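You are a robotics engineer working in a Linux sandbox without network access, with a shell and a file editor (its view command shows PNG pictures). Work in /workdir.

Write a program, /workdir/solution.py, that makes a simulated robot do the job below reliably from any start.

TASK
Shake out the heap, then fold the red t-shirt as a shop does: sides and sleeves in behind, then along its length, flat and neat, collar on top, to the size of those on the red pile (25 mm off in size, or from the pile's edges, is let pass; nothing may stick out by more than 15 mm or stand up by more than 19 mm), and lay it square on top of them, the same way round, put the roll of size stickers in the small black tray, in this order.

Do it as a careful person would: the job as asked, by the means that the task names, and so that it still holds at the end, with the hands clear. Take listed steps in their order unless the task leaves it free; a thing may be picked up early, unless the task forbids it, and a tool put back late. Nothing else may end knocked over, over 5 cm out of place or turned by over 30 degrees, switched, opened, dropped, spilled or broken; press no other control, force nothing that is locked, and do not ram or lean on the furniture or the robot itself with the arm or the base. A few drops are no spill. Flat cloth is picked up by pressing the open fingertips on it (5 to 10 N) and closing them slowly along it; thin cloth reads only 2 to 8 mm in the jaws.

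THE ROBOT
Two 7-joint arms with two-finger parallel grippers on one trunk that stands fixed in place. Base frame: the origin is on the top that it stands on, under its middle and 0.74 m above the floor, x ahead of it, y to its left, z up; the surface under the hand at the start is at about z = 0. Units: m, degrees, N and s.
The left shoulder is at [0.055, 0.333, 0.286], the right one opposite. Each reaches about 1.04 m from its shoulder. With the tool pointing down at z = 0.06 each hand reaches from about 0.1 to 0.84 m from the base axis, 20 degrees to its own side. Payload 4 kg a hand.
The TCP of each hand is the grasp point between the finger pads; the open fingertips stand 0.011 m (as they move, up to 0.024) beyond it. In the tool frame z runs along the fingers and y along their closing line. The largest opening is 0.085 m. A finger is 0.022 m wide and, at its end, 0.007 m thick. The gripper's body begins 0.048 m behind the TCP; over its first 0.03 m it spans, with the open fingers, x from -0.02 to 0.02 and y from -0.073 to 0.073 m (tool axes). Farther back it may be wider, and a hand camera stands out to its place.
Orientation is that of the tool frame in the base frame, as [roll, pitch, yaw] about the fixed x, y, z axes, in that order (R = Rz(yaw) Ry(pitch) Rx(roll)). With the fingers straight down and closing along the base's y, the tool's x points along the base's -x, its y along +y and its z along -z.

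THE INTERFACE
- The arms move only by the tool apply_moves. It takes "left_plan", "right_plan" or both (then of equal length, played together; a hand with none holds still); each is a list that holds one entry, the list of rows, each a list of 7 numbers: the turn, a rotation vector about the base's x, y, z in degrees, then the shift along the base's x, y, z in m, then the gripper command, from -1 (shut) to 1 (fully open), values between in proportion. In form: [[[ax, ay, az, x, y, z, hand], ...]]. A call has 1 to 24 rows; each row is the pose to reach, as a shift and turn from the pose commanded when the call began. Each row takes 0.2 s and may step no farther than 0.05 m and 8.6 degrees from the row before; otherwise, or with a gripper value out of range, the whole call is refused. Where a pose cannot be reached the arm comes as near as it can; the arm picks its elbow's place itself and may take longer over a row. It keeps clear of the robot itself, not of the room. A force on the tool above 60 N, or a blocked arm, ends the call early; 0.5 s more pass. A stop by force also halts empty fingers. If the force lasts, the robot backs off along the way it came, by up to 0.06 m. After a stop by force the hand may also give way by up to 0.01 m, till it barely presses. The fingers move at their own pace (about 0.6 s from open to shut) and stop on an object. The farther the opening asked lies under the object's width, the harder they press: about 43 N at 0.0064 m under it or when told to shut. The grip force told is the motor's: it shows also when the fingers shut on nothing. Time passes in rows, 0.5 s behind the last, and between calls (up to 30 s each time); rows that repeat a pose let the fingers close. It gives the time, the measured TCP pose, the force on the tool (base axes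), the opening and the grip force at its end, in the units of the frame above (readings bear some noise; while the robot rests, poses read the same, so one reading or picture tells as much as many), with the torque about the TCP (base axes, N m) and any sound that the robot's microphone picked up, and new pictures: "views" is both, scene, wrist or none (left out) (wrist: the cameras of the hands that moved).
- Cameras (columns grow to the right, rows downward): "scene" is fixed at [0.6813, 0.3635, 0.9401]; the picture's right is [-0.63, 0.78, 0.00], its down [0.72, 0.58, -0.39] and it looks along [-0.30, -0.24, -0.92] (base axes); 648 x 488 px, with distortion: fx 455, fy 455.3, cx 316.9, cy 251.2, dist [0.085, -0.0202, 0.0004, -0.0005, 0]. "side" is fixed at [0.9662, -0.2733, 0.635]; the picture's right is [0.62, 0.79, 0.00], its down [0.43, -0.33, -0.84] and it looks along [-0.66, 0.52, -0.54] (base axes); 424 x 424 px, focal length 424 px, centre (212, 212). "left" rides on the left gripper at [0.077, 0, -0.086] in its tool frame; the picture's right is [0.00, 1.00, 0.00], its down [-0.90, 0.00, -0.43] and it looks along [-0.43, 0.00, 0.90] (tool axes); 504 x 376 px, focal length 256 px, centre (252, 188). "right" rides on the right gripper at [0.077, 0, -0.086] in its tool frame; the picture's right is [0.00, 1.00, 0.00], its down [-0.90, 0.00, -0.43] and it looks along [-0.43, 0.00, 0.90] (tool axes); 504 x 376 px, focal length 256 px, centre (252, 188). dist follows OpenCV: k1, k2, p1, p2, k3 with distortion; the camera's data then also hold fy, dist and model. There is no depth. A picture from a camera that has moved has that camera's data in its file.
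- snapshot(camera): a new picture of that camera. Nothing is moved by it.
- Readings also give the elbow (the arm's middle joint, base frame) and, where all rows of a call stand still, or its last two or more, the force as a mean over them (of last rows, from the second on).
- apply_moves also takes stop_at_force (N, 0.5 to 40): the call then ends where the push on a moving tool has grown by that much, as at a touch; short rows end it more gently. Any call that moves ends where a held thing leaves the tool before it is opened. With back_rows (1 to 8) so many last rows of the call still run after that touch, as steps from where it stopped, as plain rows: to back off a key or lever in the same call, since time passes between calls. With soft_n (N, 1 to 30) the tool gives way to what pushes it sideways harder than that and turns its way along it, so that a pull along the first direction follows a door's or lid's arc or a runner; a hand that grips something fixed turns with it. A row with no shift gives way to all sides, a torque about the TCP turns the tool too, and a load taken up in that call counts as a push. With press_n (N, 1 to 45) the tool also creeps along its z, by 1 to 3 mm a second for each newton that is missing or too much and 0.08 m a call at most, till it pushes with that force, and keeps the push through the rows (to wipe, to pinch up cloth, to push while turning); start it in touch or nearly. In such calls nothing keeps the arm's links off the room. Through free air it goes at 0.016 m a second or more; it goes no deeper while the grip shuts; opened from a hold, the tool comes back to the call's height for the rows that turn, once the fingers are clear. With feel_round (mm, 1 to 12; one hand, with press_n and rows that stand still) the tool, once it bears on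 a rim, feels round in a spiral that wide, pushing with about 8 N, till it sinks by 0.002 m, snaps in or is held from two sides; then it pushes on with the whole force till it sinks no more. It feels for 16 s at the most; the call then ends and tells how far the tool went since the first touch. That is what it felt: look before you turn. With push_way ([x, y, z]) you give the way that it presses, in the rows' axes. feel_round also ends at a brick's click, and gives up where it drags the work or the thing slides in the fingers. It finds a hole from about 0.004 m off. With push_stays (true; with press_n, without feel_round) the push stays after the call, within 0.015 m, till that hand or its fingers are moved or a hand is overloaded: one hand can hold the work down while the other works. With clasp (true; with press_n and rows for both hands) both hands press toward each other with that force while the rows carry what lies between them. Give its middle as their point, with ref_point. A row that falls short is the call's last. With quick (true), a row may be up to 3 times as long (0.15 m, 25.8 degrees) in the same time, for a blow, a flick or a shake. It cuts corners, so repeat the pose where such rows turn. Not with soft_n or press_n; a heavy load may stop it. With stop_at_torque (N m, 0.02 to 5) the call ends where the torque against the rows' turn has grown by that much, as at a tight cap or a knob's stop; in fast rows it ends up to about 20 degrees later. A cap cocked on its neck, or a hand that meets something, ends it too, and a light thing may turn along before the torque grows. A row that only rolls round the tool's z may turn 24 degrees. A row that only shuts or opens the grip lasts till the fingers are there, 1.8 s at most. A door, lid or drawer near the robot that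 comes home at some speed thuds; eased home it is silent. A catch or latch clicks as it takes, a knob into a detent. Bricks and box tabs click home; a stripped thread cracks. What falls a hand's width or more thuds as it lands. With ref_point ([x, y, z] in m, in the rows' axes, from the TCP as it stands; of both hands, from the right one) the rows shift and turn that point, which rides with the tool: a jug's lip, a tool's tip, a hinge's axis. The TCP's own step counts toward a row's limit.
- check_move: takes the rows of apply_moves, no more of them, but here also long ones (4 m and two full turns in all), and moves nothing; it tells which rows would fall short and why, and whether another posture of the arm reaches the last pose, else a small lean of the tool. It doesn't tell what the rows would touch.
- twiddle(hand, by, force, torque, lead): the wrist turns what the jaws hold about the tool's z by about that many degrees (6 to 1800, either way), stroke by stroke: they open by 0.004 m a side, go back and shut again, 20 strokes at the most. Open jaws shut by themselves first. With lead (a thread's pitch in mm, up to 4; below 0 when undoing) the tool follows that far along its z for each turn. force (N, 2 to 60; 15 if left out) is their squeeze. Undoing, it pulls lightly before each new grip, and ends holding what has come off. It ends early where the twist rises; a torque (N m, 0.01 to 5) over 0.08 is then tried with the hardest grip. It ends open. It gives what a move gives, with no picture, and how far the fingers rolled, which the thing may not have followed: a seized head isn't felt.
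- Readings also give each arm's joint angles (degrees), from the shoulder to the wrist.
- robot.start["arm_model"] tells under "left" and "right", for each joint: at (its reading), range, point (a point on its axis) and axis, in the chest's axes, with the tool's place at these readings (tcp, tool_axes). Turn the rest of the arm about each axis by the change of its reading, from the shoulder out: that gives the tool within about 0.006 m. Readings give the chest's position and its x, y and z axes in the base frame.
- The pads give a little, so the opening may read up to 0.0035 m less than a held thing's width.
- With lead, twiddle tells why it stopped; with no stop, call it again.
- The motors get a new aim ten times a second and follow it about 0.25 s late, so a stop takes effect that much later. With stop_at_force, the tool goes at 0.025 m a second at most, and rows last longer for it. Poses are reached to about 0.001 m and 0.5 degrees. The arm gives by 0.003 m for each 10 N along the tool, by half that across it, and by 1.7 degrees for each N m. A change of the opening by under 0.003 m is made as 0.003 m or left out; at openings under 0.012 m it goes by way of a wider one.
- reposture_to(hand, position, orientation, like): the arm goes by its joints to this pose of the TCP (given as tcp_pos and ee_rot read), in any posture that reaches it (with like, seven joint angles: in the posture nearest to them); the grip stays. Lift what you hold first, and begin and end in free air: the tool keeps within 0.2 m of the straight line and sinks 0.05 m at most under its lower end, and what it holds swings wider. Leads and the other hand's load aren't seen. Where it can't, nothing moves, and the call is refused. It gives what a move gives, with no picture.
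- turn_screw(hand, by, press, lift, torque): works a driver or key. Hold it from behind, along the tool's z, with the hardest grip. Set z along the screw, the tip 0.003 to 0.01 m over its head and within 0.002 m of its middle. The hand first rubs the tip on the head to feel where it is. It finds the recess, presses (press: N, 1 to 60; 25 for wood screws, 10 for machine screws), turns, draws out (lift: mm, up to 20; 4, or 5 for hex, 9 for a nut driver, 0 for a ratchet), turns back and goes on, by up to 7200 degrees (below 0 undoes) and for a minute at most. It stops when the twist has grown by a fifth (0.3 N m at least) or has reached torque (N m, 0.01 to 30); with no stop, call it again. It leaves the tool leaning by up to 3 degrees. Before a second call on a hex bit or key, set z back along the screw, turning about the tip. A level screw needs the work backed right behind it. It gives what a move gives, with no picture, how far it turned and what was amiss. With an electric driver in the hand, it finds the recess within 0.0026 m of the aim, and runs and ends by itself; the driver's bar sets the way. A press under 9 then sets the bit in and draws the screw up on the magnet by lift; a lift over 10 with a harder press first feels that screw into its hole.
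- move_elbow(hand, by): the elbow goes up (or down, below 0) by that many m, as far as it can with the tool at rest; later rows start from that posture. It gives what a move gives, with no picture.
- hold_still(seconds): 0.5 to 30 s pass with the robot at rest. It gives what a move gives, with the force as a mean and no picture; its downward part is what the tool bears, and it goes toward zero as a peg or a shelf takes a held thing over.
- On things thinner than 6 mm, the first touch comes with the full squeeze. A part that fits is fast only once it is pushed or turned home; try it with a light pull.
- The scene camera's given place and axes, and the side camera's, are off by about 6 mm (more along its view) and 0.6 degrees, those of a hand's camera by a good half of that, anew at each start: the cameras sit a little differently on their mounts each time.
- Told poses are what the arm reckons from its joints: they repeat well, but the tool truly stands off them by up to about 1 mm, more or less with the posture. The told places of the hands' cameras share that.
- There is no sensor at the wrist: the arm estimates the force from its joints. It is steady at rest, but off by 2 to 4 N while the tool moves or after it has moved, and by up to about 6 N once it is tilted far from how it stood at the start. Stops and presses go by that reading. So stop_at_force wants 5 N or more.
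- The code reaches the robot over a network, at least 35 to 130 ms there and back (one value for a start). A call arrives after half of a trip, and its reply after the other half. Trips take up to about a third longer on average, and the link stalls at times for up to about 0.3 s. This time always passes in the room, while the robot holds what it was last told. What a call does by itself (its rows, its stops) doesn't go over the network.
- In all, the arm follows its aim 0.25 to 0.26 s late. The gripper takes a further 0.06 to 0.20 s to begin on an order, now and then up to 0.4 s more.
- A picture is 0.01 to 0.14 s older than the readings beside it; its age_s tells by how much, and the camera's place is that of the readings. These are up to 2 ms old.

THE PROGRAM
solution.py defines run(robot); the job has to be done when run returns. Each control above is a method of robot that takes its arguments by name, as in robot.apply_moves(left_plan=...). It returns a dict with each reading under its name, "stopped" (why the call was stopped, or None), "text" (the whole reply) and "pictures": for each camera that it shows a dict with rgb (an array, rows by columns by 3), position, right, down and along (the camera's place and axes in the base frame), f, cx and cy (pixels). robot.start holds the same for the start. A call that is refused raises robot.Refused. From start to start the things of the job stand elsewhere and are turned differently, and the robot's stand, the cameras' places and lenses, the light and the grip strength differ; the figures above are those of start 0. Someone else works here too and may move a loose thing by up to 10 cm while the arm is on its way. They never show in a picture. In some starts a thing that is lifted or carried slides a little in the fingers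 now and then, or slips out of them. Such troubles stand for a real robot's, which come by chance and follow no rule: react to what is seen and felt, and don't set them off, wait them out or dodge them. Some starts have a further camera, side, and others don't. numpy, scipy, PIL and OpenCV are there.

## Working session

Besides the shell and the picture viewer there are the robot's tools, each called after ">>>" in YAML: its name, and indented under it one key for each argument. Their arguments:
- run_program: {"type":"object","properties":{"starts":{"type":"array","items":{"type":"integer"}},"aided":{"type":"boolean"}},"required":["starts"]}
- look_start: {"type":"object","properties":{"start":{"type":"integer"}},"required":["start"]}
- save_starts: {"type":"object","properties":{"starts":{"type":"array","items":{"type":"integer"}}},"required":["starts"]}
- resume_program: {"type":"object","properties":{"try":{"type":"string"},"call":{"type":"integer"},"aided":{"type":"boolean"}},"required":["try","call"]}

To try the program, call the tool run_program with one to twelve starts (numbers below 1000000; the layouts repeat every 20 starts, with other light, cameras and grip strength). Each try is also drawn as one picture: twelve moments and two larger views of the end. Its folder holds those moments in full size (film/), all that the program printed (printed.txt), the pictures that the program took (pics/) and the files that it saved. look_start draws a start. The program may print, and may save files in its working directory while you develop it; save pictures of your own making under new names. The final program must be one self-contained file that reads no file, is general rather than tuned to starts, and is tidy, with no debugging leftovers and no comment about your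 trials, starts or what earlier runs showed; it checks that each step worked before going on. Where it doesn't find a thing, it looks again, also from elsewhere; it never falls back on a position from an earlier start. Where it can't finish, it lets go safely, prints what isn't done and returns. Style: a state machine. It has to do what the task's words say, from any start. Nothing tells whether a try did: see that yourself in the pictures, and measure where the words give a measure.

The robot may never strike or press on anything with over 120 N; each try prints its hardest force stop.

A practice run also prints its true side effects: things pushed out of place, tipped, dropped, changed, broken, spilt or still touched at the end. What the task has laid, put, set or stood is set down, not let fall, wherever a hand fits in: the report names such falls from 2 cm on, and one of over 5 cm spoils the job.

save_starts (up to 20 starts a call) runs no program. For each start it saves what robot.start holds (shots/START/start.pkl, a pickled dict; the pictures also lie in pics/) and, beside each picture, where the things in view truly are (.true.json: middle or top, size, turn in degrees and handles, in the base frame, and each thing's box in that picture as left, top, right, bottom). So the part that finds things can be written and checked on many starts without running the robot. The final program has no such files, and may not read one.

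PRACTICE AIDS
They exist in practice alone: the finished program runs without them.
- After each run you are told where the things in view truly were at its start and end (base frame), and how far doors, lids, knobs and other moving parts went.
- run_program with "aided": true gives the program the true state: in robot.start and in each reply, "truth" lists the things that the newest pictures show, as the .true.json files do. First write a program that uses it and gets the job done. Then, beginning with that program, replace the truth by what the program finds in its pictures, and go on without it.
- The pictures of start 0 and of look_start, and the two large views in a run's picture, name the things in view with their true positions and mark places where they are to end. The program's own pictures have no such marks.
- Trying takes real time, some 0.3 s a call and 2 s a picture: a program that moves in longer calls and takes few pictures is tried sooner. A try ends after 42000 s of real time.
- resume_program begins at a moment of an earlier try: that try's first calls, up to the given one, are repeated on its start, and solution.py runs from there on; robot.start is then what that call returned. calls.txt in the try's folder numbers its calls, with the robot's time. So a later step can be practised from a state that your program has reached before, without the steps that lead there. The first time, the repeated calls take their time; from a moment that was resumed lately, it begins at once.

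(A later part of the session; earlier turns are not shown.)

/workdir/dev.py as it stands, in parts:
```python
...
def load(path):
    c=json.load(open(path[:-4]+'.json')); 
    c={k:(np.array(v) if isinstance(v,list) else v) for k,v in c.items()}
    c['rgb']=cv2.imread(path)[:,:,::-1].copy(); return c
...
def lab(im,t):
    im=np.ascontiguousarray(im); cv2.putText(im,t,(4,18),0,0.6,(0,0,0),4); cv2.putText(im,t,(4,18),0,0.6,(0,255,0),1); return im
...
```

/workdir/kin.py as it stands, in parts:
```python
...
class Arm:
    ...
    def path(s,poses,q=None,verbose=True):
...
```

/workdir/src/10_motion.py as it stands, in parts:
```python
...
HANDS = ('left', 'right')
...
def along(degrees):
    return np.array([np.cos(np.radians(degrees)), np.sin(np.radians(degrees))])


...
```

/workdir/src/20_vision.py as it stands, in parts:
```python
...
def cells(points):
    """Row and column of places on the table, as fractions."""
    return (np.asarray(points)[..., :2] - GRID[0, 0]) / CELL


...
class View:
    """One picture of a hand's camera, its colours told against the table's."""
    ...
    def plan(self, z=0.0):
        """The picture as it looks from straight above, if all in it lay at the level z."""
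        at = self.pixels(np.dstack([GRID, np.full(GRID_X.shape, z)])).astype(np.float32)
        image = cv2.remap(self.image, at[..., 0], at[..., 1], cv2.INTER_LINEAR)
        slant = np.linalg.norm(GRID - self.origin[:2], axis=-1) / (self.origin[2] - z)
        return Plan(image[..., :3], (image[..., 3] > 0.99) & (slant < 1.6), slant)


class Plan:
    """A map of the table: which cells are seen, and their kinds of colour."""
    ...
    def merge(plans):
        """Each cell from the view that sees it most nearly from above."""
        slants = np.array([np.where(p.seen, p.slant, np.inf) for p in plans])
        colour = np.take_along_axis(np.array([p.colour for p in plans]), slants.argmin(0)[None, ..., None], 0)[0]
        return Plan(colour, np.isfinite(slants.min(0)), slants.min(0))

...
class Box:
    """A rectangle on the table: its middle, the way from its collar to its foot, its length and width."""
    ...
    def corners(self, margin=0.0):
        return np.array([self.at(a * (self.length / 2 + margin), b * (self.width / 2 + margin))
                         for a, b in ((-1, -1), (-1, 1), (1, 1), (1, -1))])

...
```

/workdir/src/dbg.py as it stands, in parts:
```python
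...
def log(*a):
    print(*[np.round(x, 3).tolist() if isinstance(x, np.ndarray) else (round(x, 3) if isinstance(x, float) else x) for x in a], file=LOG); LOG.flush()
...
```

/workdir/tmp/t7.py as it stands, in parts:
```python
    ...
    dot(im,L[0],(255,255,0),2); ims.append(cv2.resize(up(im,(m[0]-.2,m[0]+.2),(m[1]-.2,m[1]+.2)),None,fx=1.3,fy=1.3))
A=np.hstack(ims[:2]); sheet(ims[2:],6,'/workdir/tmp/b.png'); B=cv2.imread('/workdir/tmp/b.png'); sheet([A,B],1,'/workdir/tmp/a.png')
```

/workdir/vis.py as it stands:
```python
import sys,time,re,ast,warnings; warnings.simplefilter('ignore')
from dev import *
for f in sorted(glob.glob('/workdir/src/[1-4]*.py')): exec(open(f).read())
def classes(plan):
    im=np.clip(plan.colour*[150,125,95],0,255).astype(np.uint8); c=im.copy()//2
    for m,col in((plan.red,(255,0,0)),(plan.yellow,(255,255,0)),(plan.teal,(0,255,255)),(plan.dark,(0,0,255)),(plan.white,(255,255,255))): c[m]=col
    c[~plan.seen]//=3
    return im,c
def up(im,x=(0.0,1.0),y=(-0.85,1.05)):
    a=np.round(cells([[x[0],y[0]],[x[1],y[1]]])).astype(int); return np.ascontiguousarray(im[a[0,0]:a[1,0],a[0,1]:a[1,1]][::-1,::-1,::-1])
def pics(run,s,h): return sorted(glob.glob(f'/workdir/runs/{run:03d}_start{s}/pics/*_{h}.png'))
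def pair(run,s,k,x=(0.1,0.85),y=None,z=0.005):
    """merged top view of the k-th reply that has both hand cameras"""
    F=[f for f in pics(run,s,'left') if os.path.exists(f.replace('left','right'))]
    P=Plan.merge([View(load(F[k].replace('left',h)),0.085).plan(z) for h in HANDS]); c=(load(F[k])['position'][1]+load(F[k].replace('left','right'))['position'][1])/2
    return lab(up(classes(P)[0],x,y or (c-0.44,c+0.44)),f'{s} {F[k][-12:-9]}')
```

```bash
cd /workdir && cat > tmp/a1.py <<'E'
import sys; sys.path.insert(0,'/workdir')
from vis import *
run=int(sys.argv[1]); tag=sys.argv[2]
E
grep -v "^     \[\[" runs/007_start0/log.txt | sed -n '/== turn_over/,$p' | cut -c1-330; ls runs/007_start0/pics | grep png | tail -32 | tr '\n' ' '
```

```text
== turn_over
tent t=133.0 real=4190 ('l', [0.677, 0.439, 0.679], [-0.7, -1.5, -3.3], 0.004, -71) ('r', [0.676, -0.179, 0.595], [1.2, 2.5, -3.5], 0.0032, 29) 
on its front t=141.0 real=4640 ('l', [0.269, 0.439, 0.088], [-0.9, -0.5, -1.5], 0.004, -78) ('r', [0.288, -0.18, 0.009], [3.3, 0.5, 1.5], 0.0032, 14) 
== fold_near
unwinding left [-137.0, 13.0, -135.3, 107.7, 9.3, 69.5, -0.5]
corner over t=154.5 real=5337 ('l', [0.365, 0.372, 0.326], [-1.2, -0.5, -0.9], 0.0852, -7) ('r', [0.288, -0.18, 0.009], [3.4, 0.4, 1.5], 0.0032, 14) 
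hem fold [0.285, 0.412] [0.137, 0.134, 0.132, 0.134, 0.134, 0.132, 0.132] [0.091, 0.091, 0.091, 0.091, 0.091, 0.101, 0.096] far [0.596, 0.432]
edge grips {'left': (array([0.293     , 0.41241549]), 90.0, array([-3.6739404e-16, -6.0000000e+00]))} 0.045 0.03
pinched t=163.0 real=5727 ('l', [0.315, 0.411, 0.005], [-2.8, 0.1, 7.1], 0.004, 22) ('r', [0.288, -0.18, 0.009], [3.2, 0.4, 1.5], 0.0032, 14) 
hung t=168.5 real=5969 ('l', [0.587, 0.413, 0.309], [-0.7, -0.8, 0.1], 0.0036, 46) ('r', [0.587, -0.179, 0.309], [1.0, -0.1, -0.9], 0.0032, 31) 
laid again t=171.8 real=6110 ('l', [0.248, 0.414, 0.01], [-1.0, -0.5, 1.5], 0.0036, 27) ('r', [0.247, -0.18, 0.009], [2.7, -0.8, 2.3], 0.0032, 16) 
== fold_far
unwinding right [54.3, 22.7, 46.7, 58.1, -16.6, 105.2, -104.1]
near folded t=181.4 real=6212 ('l', [0.457, 0.361, 0.42], [-0.7, -0.8, -1.4], 0.0848, 29) ('r', [0.457, -0.118, 0.419], [0.7, -0.5, -0.7], 0.0852, 12) 
far fit [0.365, -0.244] 91.25 0.003 near edge [0.125, 0.116, 0.11, 0.103, 0.102, 0.1, 0.101, 0.102, 0.113]
far grips {'left': (array([0.5793004 , 0.41953378]), 89.58212615461369, array([0., 0.])), 'right': (array([ 0.72287757, -0.07511888]), -180.41787384538634, array([ 1.49996011, -0.01093981]))} tip [0.741, -0.081] cuff [0.745, -0.08] strip [0.388, -0.243] 89.582
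pinched t=189.6 real=6350 ('l', [0.566, 0.42, 0.003], [2.2, -1.6, 6.8], 0.002, -78) ('r', [0.723, -0.074, 0.002], [-0.1, -0.9, 7.5], 0.0028, -2) 
far over t=192.7 real=6483 ('l', [0.499, 0.42, 0.014], [0.1, -0.5, 0.5], 0.002, -80) ('r', [0.377, -0.073, 0.012], [2.4, -0.3, 1.8], 0.0028, -3) 
== fold_length
sides in t=199.4 real=6611 ('l', [0.393, 0.347, 0.42], [-1.5, -0.6, -0.9], 0.0852, 15) ('r', [0.388, -0.133, 0.42], [0.4, 0.2, -0.8], 0.0848, 11) 
strip [0.393, 0.102] 89.156 0.676 0.279 top [0.32, 0.328, 0.343, 0.331, 0.324, 0.322, 0.322, 0.33, 0.328] near [0.149, 0.142, 0.138, 0.137, 0.138, 0.139, 0.14, 0.143, 0.154] far [0.128, 0.135, 0.136, 0.14, 0.144, 0.138, 0.145, 0.149, 0.15]
edge grips {'left': (array([ 0.50001123, -0.21183416]), 179.15581827133178, array([-0.99880618,  0.01471723])), 'right': (array([ 0.2769171 , -0.21658004]), -180.8441817286682, array([-3.00119377,  0.04422204]))} 0.045 0.03
pinched t=208.7 real=6788 ('l', [0.499, -0.192, 0.004], [-1.3, -2.3, 5.7], 0.002, -7) ('r', [0.277, -0.194, 0.003], [1.5, -3.1, 6.3], 0.0028, -5) 
held at {'left': np.float64(0.045658050282753854), 'right': np.float64(0.039881605307767715)} fold 0.366 drag 0.197
dragged t=211.0 real=6909 ('l', [0.498, -0.345, 0.064], [-1.5, 0.4, -0.7], 0.002, -11) ('r', [0.274, -0.351, 0.068], [1.2, 1.3, -0.9], 0.0028, 2) 
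turned over t=215.8 real=7166 ('l', [0.506, 0.253, 0.017], [-1.7, -1.5, 1.2], 0.002, -7) ('r', [0.284, 0.261, 0.016], [1.3, -0.9, 0.0], 0.0028, -15) 
== stack
packet [0.383, 0.138] -87.764 0.345 0.294 sun [0.1, -0.021] -89.294
   edge 0 -1 [0.171, 0.175, 0.162, 0.161, 0.162, 0.162, 0.162, 0.161, 0.162]
   edge 0 1 [0.168, 0.171, 0.172, 0.174, 0.175, 0.174, 0.175, 0.168, 0.174]
   edge 1 -1 [0.155, 0.153, 0.15, 0.146, 0.147, 0.146, 0.145, 0.146, 0.15]
   edge 1 1 [0.154, 0.145, 0.152, 0.15, 0.151, 0.147, 0.144, 0.142, 0.143]
folded t=222.8 real=7332 ('l', [0.341, 0.117, 0.426], [-1.6, 0.9, -1.4], 0.0848, -22) ('r', [0.361, -0.399, 0.35], [-0.2, 0.7, -1.6], 0.0848, 11) 
edge grips {'left': (array([ 0.50641892, -0.02280965]), 182.23623652472332, array([-9.98477457, -0.38990066])), 'right': (array([ 0.27259713, -0.03194028]), -177.76376347527668, array([13.97868439,  0.54586092]))} 0.045 0.03
pinched t=232.8 real=7630 ('l', [0.504, -0.003, 0.009], [-1.0, -3.5, 7.1], 0.006, -18) ('r', [0.275, -0.01, 0.01], [2.0, -4.1, 9.4], 0.0052, -5) 
stack 0.029 88.205 [0.278, -0.403] [0.625, -0.4]
over the pile t=241.2 real=8077 ('l', [0.277, -0.287, 0.395], [-0.6, -2.2, -1.7], 0.0048, -15) ('r', [0.279, -0.52, 0.396], [0.5, -0.4, -0.7], 0.004, 38) 
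on the pile t=244.7 real=8216 ('l', [0.623, -0.283, 0.057], [-3.4, -0.8, 0.6], 0.0044, 1) ('r', [0.626, -0.517, 0.057], [-2.7, 1.0, 4.6], 0.004, 29) 
== inspect
unwinding right [49.8, 40.4, 113.6, 60.7, -38.4, 117.3, -48.4]
stacked t=259.8 real=8336 ('l', [0.451, 0.098, 0.3], [-2.6, 0.6, 0.9], 0.0852, 3) ('r', [0.47, -0.346, 0.461], [0.4, -0.9, -1.5], 0.0852, 6) 
result (array([-0.00892761, -0.01274586]), -0.6805169106781674, np.float64(0.36924000000000035), np.float64(0.3360000000000004))
== return_tray
unwinding left [-79.5, 33.3, -92.6, 78.8, 35.3, 88.7, -6.4]
tray again None
tray t=281.2 real=8415 ('l', [0.619, 0.555, 0.011], [-1.3, -0.9, 0.8], 0.0028, 9) ('r', [0.401, -0.4, 0.35], [0.1, -0.7, 0.0], 0.0852, -68) 
== stow_roll
roll t=295.4 real=8472 ('l', [0.722, 0.548, 0.003], [-1.5, -0.6, 0.2], 0.052, 18) ('r', [0.401, -0.4, 0.35], [1.2, -0.1, -0.2], 0.0852, -68) 
roll grip 20.6
028_right.png 031_right.png 041_left.png 043_left.png 055_right.png 058_right.png 069_left.png 082_left.png 082_right.png 092_left.png 092_right.png 099_left.png 099_right.png 099_scene.png 101_left.png 101_right.png 108_left.png 108_right.png 108_scene.png 109_left.png 109_right.png 109_scene.png 112_left.png 112_right.png 115_right.png 117_left.png 118_left.png 120_left.png 122_left.png 126_left.png 127_left.png 129_left.png 
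```

```bash
cd /workdir && cat runs/007_start0/pics/082_left.json | head -c 600; echo; cat >> vis.py <<'E'
def pairs(run,s): return [f for f in pics(run,s,'left') if os.path.exists(f.replace('left','right'))]
def stage(run,s):
    """pictures by stage: near folded, sides in, turned over (scene), packet, over pile, on pile, stacked"""
    out={}; F=pairs(run,s); P={f:(load(f),load(f.replace('left','right'))) for f in F}
    looks=[f for f in F[4:] if all(0.5<p['position'][2]<0.56 for p in P[f]) and int(f[-12:-9])>55 and not os.path.exists(f.replace('left','scene'))]
    sc=[f for f in F if os.path.exists(f.replace('left','scene')) and int(f[-12:-9])>55]
    before=[f for f in looks if not sc or f<sc[0]]
    if before: out['near']=before[0]
    if len(before)>1: out['strip']=before[-1]
    if sc: out['turned']=sc[0]; out['packet']=[f for f in F if f>sc[0]][0]
    if len(sc)>2: out['over'],out['on']=sc[1:3]; out['stacked']=[f for f in F if f>sc[2]][0]
    return out
def top(f,hands,z,x,y,k=2,name=''):
    P=Plan.merge([View(load(f.replace('left',h)),0.085).plan(z) for h in hands])
    return lab(cv2.resize(up(classes(P)[0],x,y),None,fx=k,fy=k),name)
def grid(T,n,path='/workdir/tmp/a.png'):
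    h=min(t.shape[0] for t in T); w=min(t.shape[1] for t in T); T=[t[:h,:w] for t in T]; T+=[T[0]*0]*(-len(T)%n)
    cv2.imwrite(path,np.vstack([np.hstack(T[i:i+n]) for i in range(0,len(T),n)]))
def runs(run): return sorted(int(d.split('start')[1]) for d in glob.glob(f'/workdir/runs/{run:03d}_start*'))
E
cat > sh.py <<'E'
"""sh.py RUN STAGE [starts]: sheet of top views"""
from vis import *
run,what=int(sys.argv[1]),sys.argv[2]; T=[]
for s in (map(int,sys.argv[3:]) if len(sys.argv)>3 else runs(run)):
    f=stage(run,s).get(what)
    if not f: continue
    l,r=load(f)['position'],load(f.replace('left','right'))['position']
    if what in('near','strip'): c=(l[1]+r[1])/2; T.append(top(f,HANDS,0.004,(0.16,0.8 if what=='near' else 0.58),(c-0.4,c+0.4),1.45,str(s))); n=3
    if what=='packet': T.append(top(f,['left'],0.01,(0.17,0.6),(l[1]-0.25,l[1]+0.25),1.75,str(s))); n=4
    if what=='stacked':
        L=[x for x in open(f'runs/{run:03d}_start{s}/log.txt') if x.startswith('found')][0]; p=[float(x) for x in re.findall(r'-?\d+\.\d+',L)][2:4]
        T.append(top(f,['right'],0.05,(p[0]-0.25,p[0]+0.24),(p[1]-0.22,p[1]+0.22),2,str(s))); n=4
grid(T,n)
E
python3 sh.py 7 near
```

```text
{"position": [0.4567, 0.4377, 0.5292], "right": [1.0, 0.0033, 0.0016], "down": [0.0022, -0.9004, 0.4351], "along": [0.0029, -0.4351, -0.9004], "f": 256.4, "cx": 252.0, "cy": 188.0, "age_s": 0.047}
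```

View /workdir/tmp/a.png

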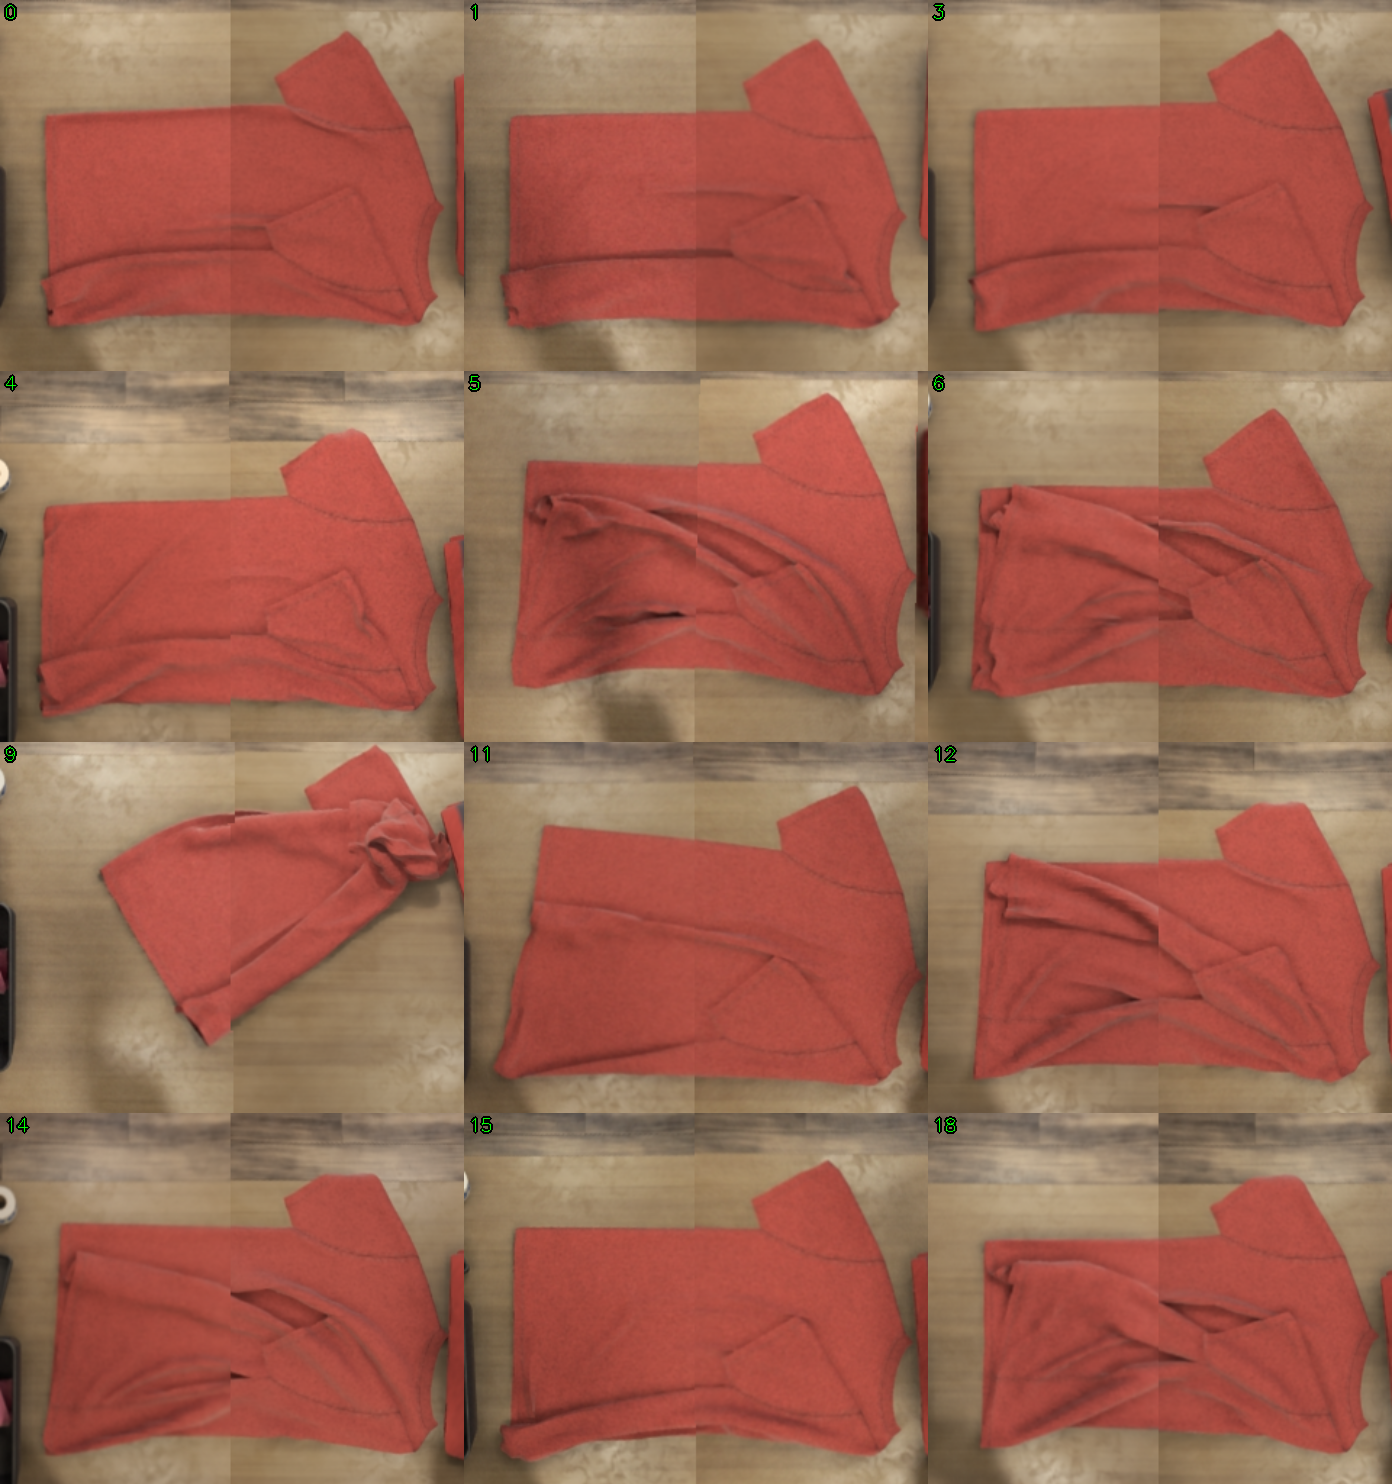

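```bash
cd /workdir && for s in 0 1 3 4 15 5 6 11 12 14 18 9; do echo "-- $s $(python3 -c "import json;print(json.load(open('variants.json'))['$s'])")"; sed -n '/== fold_near/,/== fold_far/p' runs/007_start$s/log.txt | grep -E "^(hem fold|pinched|hung|edge grips|  !)" | sed -E 's/t=[0-9.]+ real=[0-9]+//; s/array//g; s/([0-9]\.[0-9]{3})[0-9]+/\1/g' | awk '/^hem fold/{print substr($0,1,24), substr($0,index($0,"far")); next} /^edge/{print substr($0,22,100); next} {print substr($0,1,130)}'; done
```

```text
-- 0 {}
hem fold [0.285, 0.412]  far [0.596, 0.432]
([0.293     , 0.412]), 90.0, ([-3.673e-16, -6.000e+00]))} 0.045 0.03
pinched  ('l', [0.315, 0.411, 0.005], [-2.8, 0.1, 7.1], 0.004, 22) ('r', [0.288, -0.18, 0.009], [3.2, 0.4, 1.5], 0.003, 14) 
hung  ('l', [0.587, 0.413, 0.309], [-0.7, -0.8, 0.1], 0.003, 46) ('r', [0.587, -0.179, 0.309], [1.0, -0.1, -0.9], 0.003, 31) 
-- 1 {'arch': 0.45}
hem fold [0.278, 0.514]  far [0.594, 0.533]
([0.285    , 0.514]), 90.0, ([0., 0.]))} 0.045 0.03
pinched  ('l', [0.308, 0.514, 0.005], [-2.5, 0.8, 8.7], 0.003, 4) ('r', [0.284, -0.084, 0.012], [1.2, 0.5, 1.7], 0.003, 16) 
hung  ('l', [0.584, 0.517, 0.31], [1.4, 0.3, -1.6], 0.002, 7) ('r', [0.585, -0.084, 0.309], [0.2, 1.0, 0.2], 0.003, 26) 
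-- 3 {'arch': 0.45, 'smooth': True}
hem fold [0.277, 0.422]  far [0.596, 0.445]
([0.284    , 0.422]), 90.0, ([-4.286e-16, -7.000e+00]))} 0.045 0.03
pinched  ('l', [0.307, 0.421, 0.005], [-3.6, 0.1, 7.1], 0.004, 22) ('r', [0.288, -0.175, 0.009], [1.6, -0.3, 0.1], 0.003, 12) 
hung  ('l', [0.587, 0.423, 0.311], [1.0, 0.6, -0.7], 0.004, 46) ('r', [0.587, -0.176, 0.31], [1.7, 1.3, -0.7], 0.003, 28) 
-- 4 {'edge': [0.035, 0.04]}
hem fold [0.261, 0.367]  far [0.574, 0.372]
([0.283    , 0.366]), 90.0, ([-1.071e-15, -1.750e+01]))} 0.035 0.04
pinched  ('l', [0.3, 0.365, 0.005], [-1.3, 0.0, 9.5], 0.007, 132) ('r', [0.266, -0.246, 0.009], [0.9, 0.8, 0.8], 0.003, 8) 
hung  ('l', [0.565, 0.369, 0.31], [0.4, 0.0, 1.6], 0.003, 118) ('r', [0.566, -0.245, 0.31], [-1.2, 0.7, -1.1], 0.003, 18) 
-- 15 {'edge': [0.035, 0.04], 'smooth': True, 'corner': 0.04}
hem fold [0.256, 0.384]  far [0.575, 0.402]
([0.278    , 0.383]), 90.0, ([-9.797e-16, -1.600e+01]))} 0.035 0.04
pinched  ('l', [0.294, 0.384, 0.01], [-6.0, 0.9, 6.6], 0.005, 133) ('r', [0.264, -0.216, 0.009], [1.3, 0.5, 1.8], 0.003, 9) 
hung  ('l', [0.565, 0.386, 0.311], [-2.3, -0.6, -1.3], 0.003, 120) ('r', [0.565, -0.216, 0.311], [-0.6, 1.1, -0.4], 0.003, 22) 
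-- 5 {'smooth': True}
hem fold [0.273, 0.595]  far [0.599, 0.618]
([0.280    , 0.595]), 90.0, ([0., 0.]))} 0.045 0.03
pinched  ('l', [0.303, 0.596, 0.005], [-4.4, 3.0, 6.7], 0.001, -34) ('r', [0.291, 0.003, 0.008], [0.0, 0.9, 0.6], 0.003, -8) 
hung  ('l', [0.589, 0.599, 0.309], [0.9, 1.5, 2.6], 0.001, -42) ('r', [0.59, 0.003, 0.312], [-2.4, 0.3, -0.7], 0.003, -9) 
-- 6 {'edge': [0.035, 0.04], 'arch': 0.45}
hem fold [0.277, 0.428]  far [0.604, 0.46]
([0.299    , 0.427]), 90.0, ([-3.061e-17, -5.000e-01]))} 0.035 0.04
pinched  ('l', [0.317, 0.428, 0.005], [-2.5, 0.1, 6.5], 0.002, 21) ('r', [0.292, -0.167, 0.01], [0.2, -2.1, 0.6], 0.003, 18) 
hung  ('l', [0.592, 0.43, 0.309], [0.9, -0.4, -0.1], 0.002, 43) ('r', [0.593, -0.167, 0.31], [-0.5, -2.6, -1.2], 0.003, 34) 
-- 11 {'edge': [0.04, 0.022], 'arch': 0.45}
hem fold [0.273, 0.367]  far [0.571, 0.365]
([0.275    , 0.366]), 90.0, ([-1.224e-15, -2.000e+01]))} 0.04 0.022
pinched  ('l', [0.294, 0.365, 0.007], [-1.7, 0.2, 7.8], 0.002, 132) ('r', [0.265, -0.228, 0.009], [0.2, 0.1, 1.4], 0.003, 9) 
hung  ('l', [0.565, 0.368, 0.31], [-0.5, -0.4, -0.9], 0.002, 122) ('r', [0.565, -0.229, 0.309], [-0.6, 0.4, -1.9], 0.003, 21) 
-- 12 {'arch': 0.45, 'corner': 0.07}
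hem fold [0.272, 0.372]  far [0.574, 0.388]
([0.279    , 0.371]), 90.0, ([-1.102e-15, -1.800e+01]))} 0.045 0.03
pinched  ('l', [0.3, 0.369, 0.006], [-2.5, 1.2, 7.1], 0.003, 133) ('r', [0.266, -0.227, 0.009], [0.8, 0.1, 1.4], 0.002, 10) 
hung  ('l', [0.565, 0.372, 0.31], [0.3, 0.0, -2.0], 0.002, 122) ('r', [0.566, -0.227, 0.31], [-2.5, 1.1, -0.9], 0.002, 22) 
-- 14 {'smooth': True}
hem fold [0.256, 0.361]  far [0.574, 0.37]
([0.263    , 0.360]), 90.0, ([-1.500e-15, -2.450e+01]))} 0.045 0.03
pinched  ('l', [0.285, 0.359, 0.008], [1.0, 1.9, 8.8], 0.002, 126) ('r', [0.265, -0.239, 0.008], [0.9, 2.1, 3.0], 0.003, 10) 
hung  ('l', [0.565, 0.362, 0.31], [2.1, 0.2, 1.4], 0.002, 118) ('r', [0.565, -0.238, 0.31], [1.0, -0.2, 0.1], 0.003, 22) 
-- 18 {'edge': [0.04, 0.022], 'smooth': True, 'arch': 0.45}
hem fold [0.256, 0.38] [ far [0.571, 0.41]
([0.258    , 0.380]), 90.0, ([-1.347e-15, -2.200e+01]))} 0.04 0.022
pinched  ('l', [0.277, 0.379, 0.008], [-2.5, -0.4, 6.7], 0.0, 127) ('r', [0.266, -0.215, 0.008], [0.0, 1.7, 4.0], 0.003, 10) 
([0.281    , 0.380]), 90.0, ([-9.491e-16, -1.550e+01]))} 0.04 0.045
pinched  ('l', [0.301, 0.38, 0.008], [-2.8, 0.6, 8.2], 0.002, 129) ('r', [0.266, -0.215, 0.008], [-0.1, 1.8, 3.9], 0.003, 10) 
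hung  ('l', [0.565, 0.383, 0.311], [-1.2, -1.1, -2.0], 0.002, 117) ('r', [0.565, -0.215, 0.31], [-0.9, 0.0, 0.4], 0.003, 22) 
-- 9 {'edge': [0.04, 0.022], 'corner': 0.07}
hem fold [0.292, 0.514]  far [0.591, 0.515]
([0.294    , 0.513]), 90.0, ([0., 0.]))} 0.04 0.022
pinched  ('l', [0.314, 0.514, 0.005], [-3.3, 2.0, 6.9], 0.007, 3) ('r', [0.285, -0.087, 0.012], [0.3, 0.3, 1.8], 0.003, -9) 
  ! move False ['left', 'right'] t=155.9 stopped in row 4 (left hand): the held thing left the tool; the commanded pose is now the
hung  ('l', [0.584, 0.517, 0.31], [1.6, 2.2, -2.4], 0.0, 3) ('r', [0.585, -0.087, 0.309], [-1.4, 0.2, -0.1], 0.003, -14) 
```

```bash
cd /workdir && python3 sh.py 7 stacked
```

```text
(no output)
```

View /workdir/tmp/a.png

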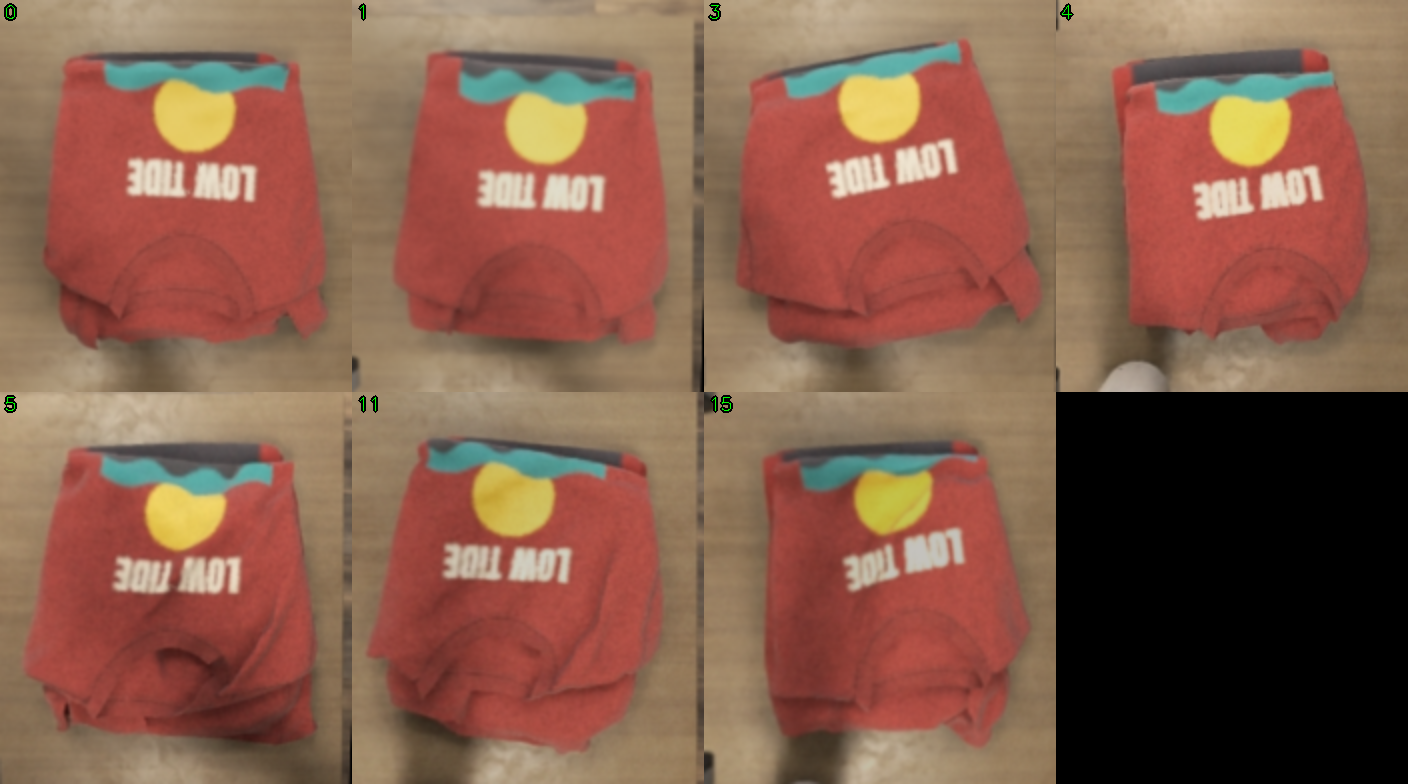

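```bash
cd /workdir && python3 sh.py 7 packet && cp tmp/a.png tmp/b.png && python3 sh.py 7 strip 0 1 3 4 15 11 && python3 - <<'E'
import cv2,numpy as np
a=cv2.imread('/workdir/tmp/a.png'); b=cv2.imread('/workdir/tmp/b.png'); w=min(a.shape[1],b.shape[1])
cv2.imwrite('/workdir/tmp/a.png',np.vstack([a[:,:w],b[:,:w]]))
E
```

```text
(no output)
```

View /workdir/tmp/a.png

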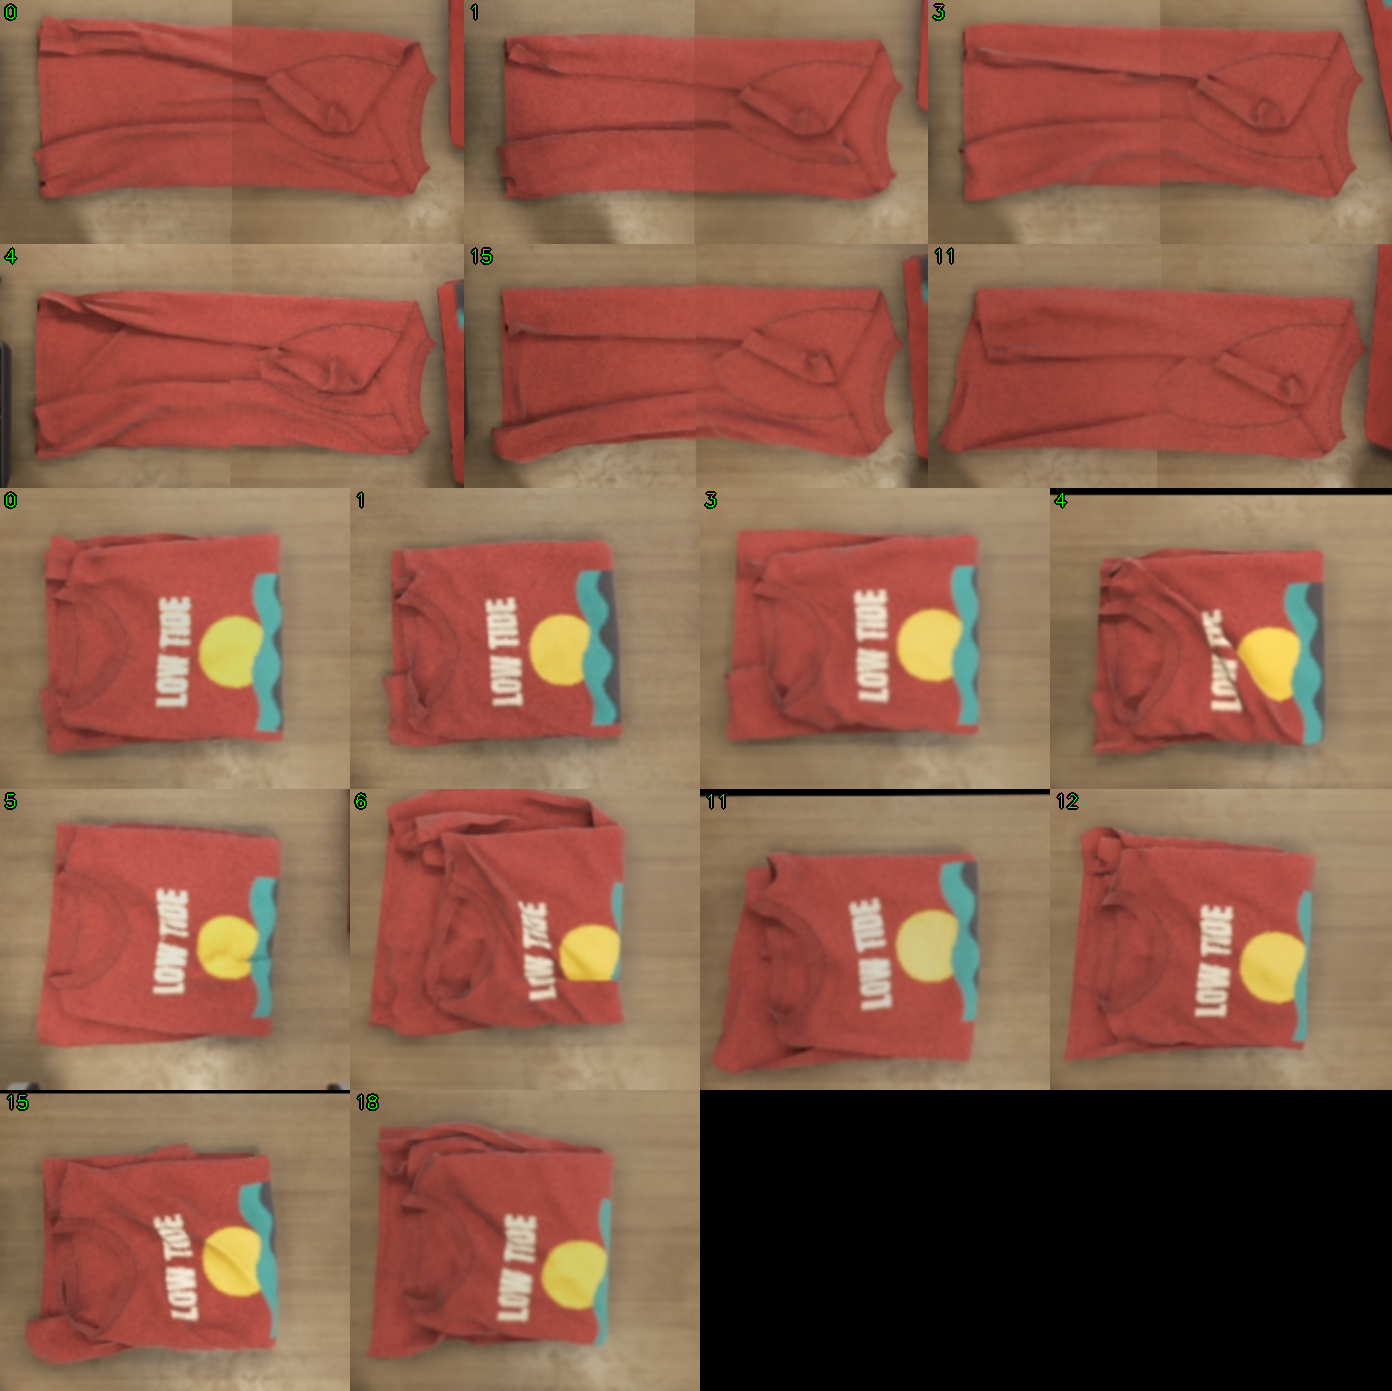

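```bash
cd /workdir
python3 - <<'E'
from vis import *
T=[]
for s in (0,1,3):
    f=stage(7,s)['over']
    for c in ('scene','left','right'):
        im=cv2.imread(f.replace('left',c)); T.append(lab(cv2.resize(im,(460,345)),f'{s} {c}'))
grid(T,3)
E
ls runs/007_start0/film runs/007_start1/film runs/007_start3/film | tr '\n' ' '
```

```text
runs/007_start0/film: 00_0s.png 01_22s.png 02_39s.png 03_59s.png 04_83s.png 05_104s.png 06_129s.png 07_163s.png 08_193s.png 09_228s.png 10_260s.png 11_302s.png  runs/007_start1/film: 00_0s.png 01_23s.png 02_44s.png 03_61s.png 04_82s.png 05_104s.png 06_136s.png 07_162s.png 08_193s.png 09_224s.png 10_252s.png 11_288s.png  runs/007_start3/film: 00_0s.png 01_21s.png 02_39s.png 03_67s.png 04_90s.png 05_106s.png 06_126s.png 07_162s.png 08_195s.png 09_238s.png 10_273s.png 11_316s.png 
```

View /workdir/tmp/a.png

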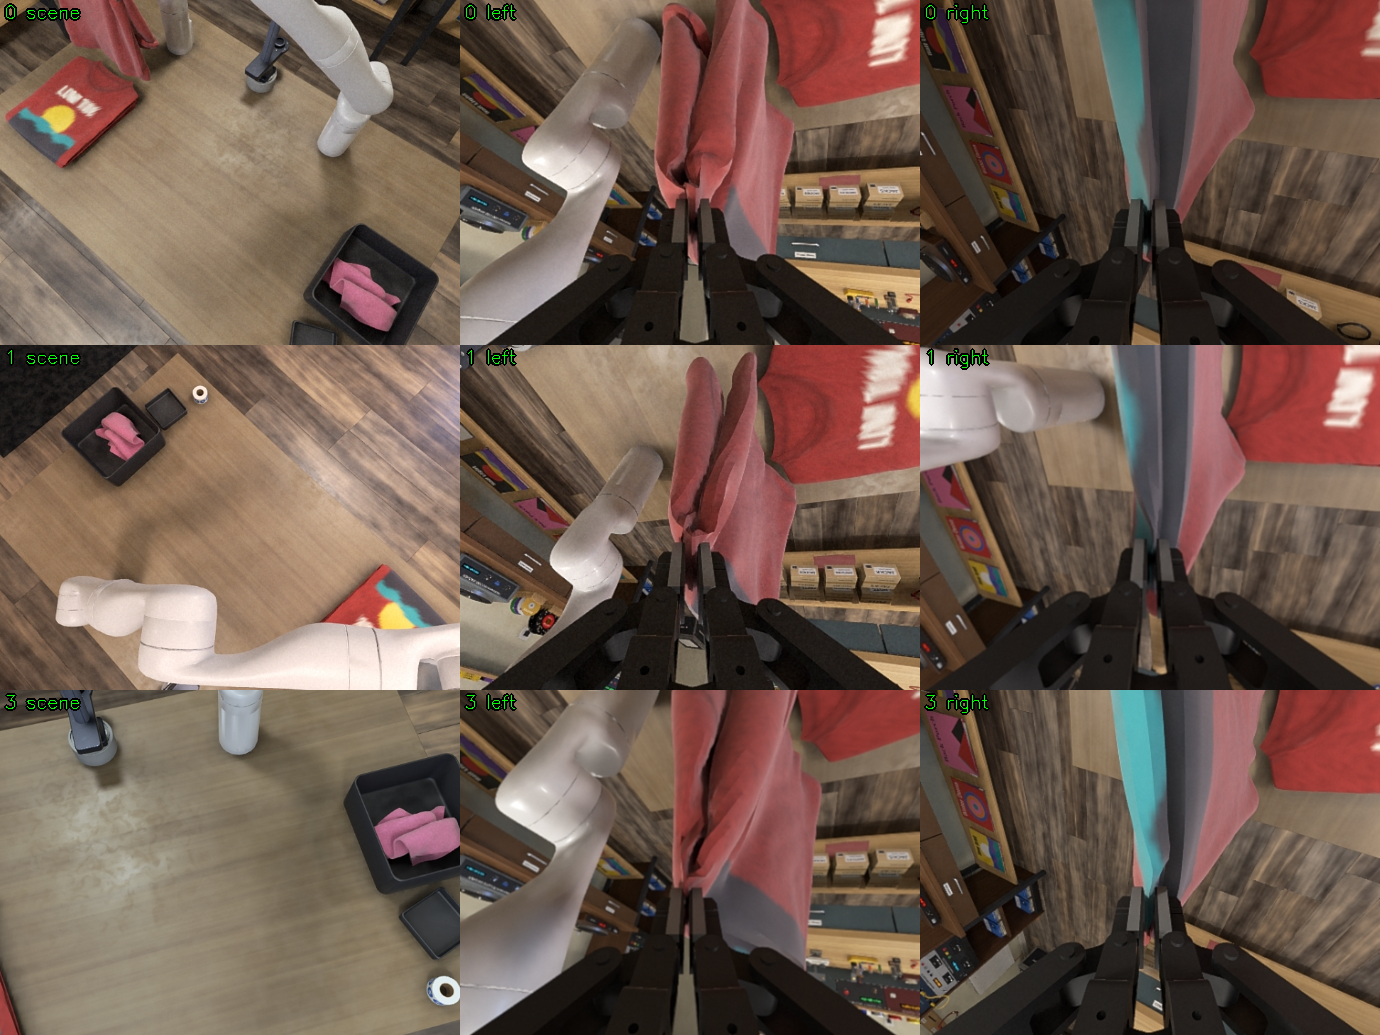

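```bash
cd /workdir && python3 - <<'E'
import json,glob
from vis import *
T={t['name']+str(t['centre'][2] if 'centre' in t else ''):t for f in glob.glob('shots/5/pics/*.true.json') for t in json.load(open(f))['things']}
for k,t in T.items():
    if 't-shirt' in k: print({a:b for a,b in t.items() if a not in('box',)})
f=pics(7,0,'right')[2]; a=cv2.resize(cv2.imread(f)[0:300,60:450],None,fx=2,fy=2)
b=cv2.imread(glob.glob('runs/007_start0/film/11*')[0]); print(b.shape)
c=cv2.imread('runs/007_start0/film.png'); print(c.shape)
P=View(load(f),0.085).plan(0.035); im=classes(P)[0]
B=Box([0.481,-0.397],along(2),0.372,0.286)
for p in np.vstack([np.linspace(u,v,30) for u,v in zip(B.corners(),np.roll(B.corners(),1,0))]): q=np.round(cells([p])[0]).astype(int); im[q[0],q[1]]=(0,255,0)
d=cv2.resize(up(im,(0.24,0.72),(-0.62,-0.18)),(550,600))
cv2.imwrite('tmp/a.png',np.hstack([a[:600],d]))
E
```

```text
{'name': 'red t-shirt', 'centre': [0.494, 0.195, 0.041], 'corners': [[0.559, 0.28, 0.058], [0.394, 0.259, 0.008], [0.419, 0.066, 0.009], [0.597, 0.124, 0.009]], 'top_z': 0.131, 'own_corners': [[0.399, 0.182, 0.009], [0.502, 0.217, 0.001], [0.408, 0.088, 0.008], [0.419, 0.259, 0.001]], 'lies_open': 0.12, 'neck': [0.6, 0.161, 0.004]}
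{'name': 'folded red t-shirt', 'centre': [0.515, -0.214, 0.029], 'size': [0.286, 0.372, 0.02], 'yaw': 92.0, 'tilt': 0, 'foot_top_z': [0.02, 0.039]}
{'name': 'folded red t-shirt', 'centre': [0.51, -0.219, 0.009], 'size': [0.286, 0.372, 0.02], 'yaw': 89.0, 'tilt': 0, 'foot_top_z': [-0.004, 0.022]}
(400, 640, 3)
(1000, 1280, 3)
```

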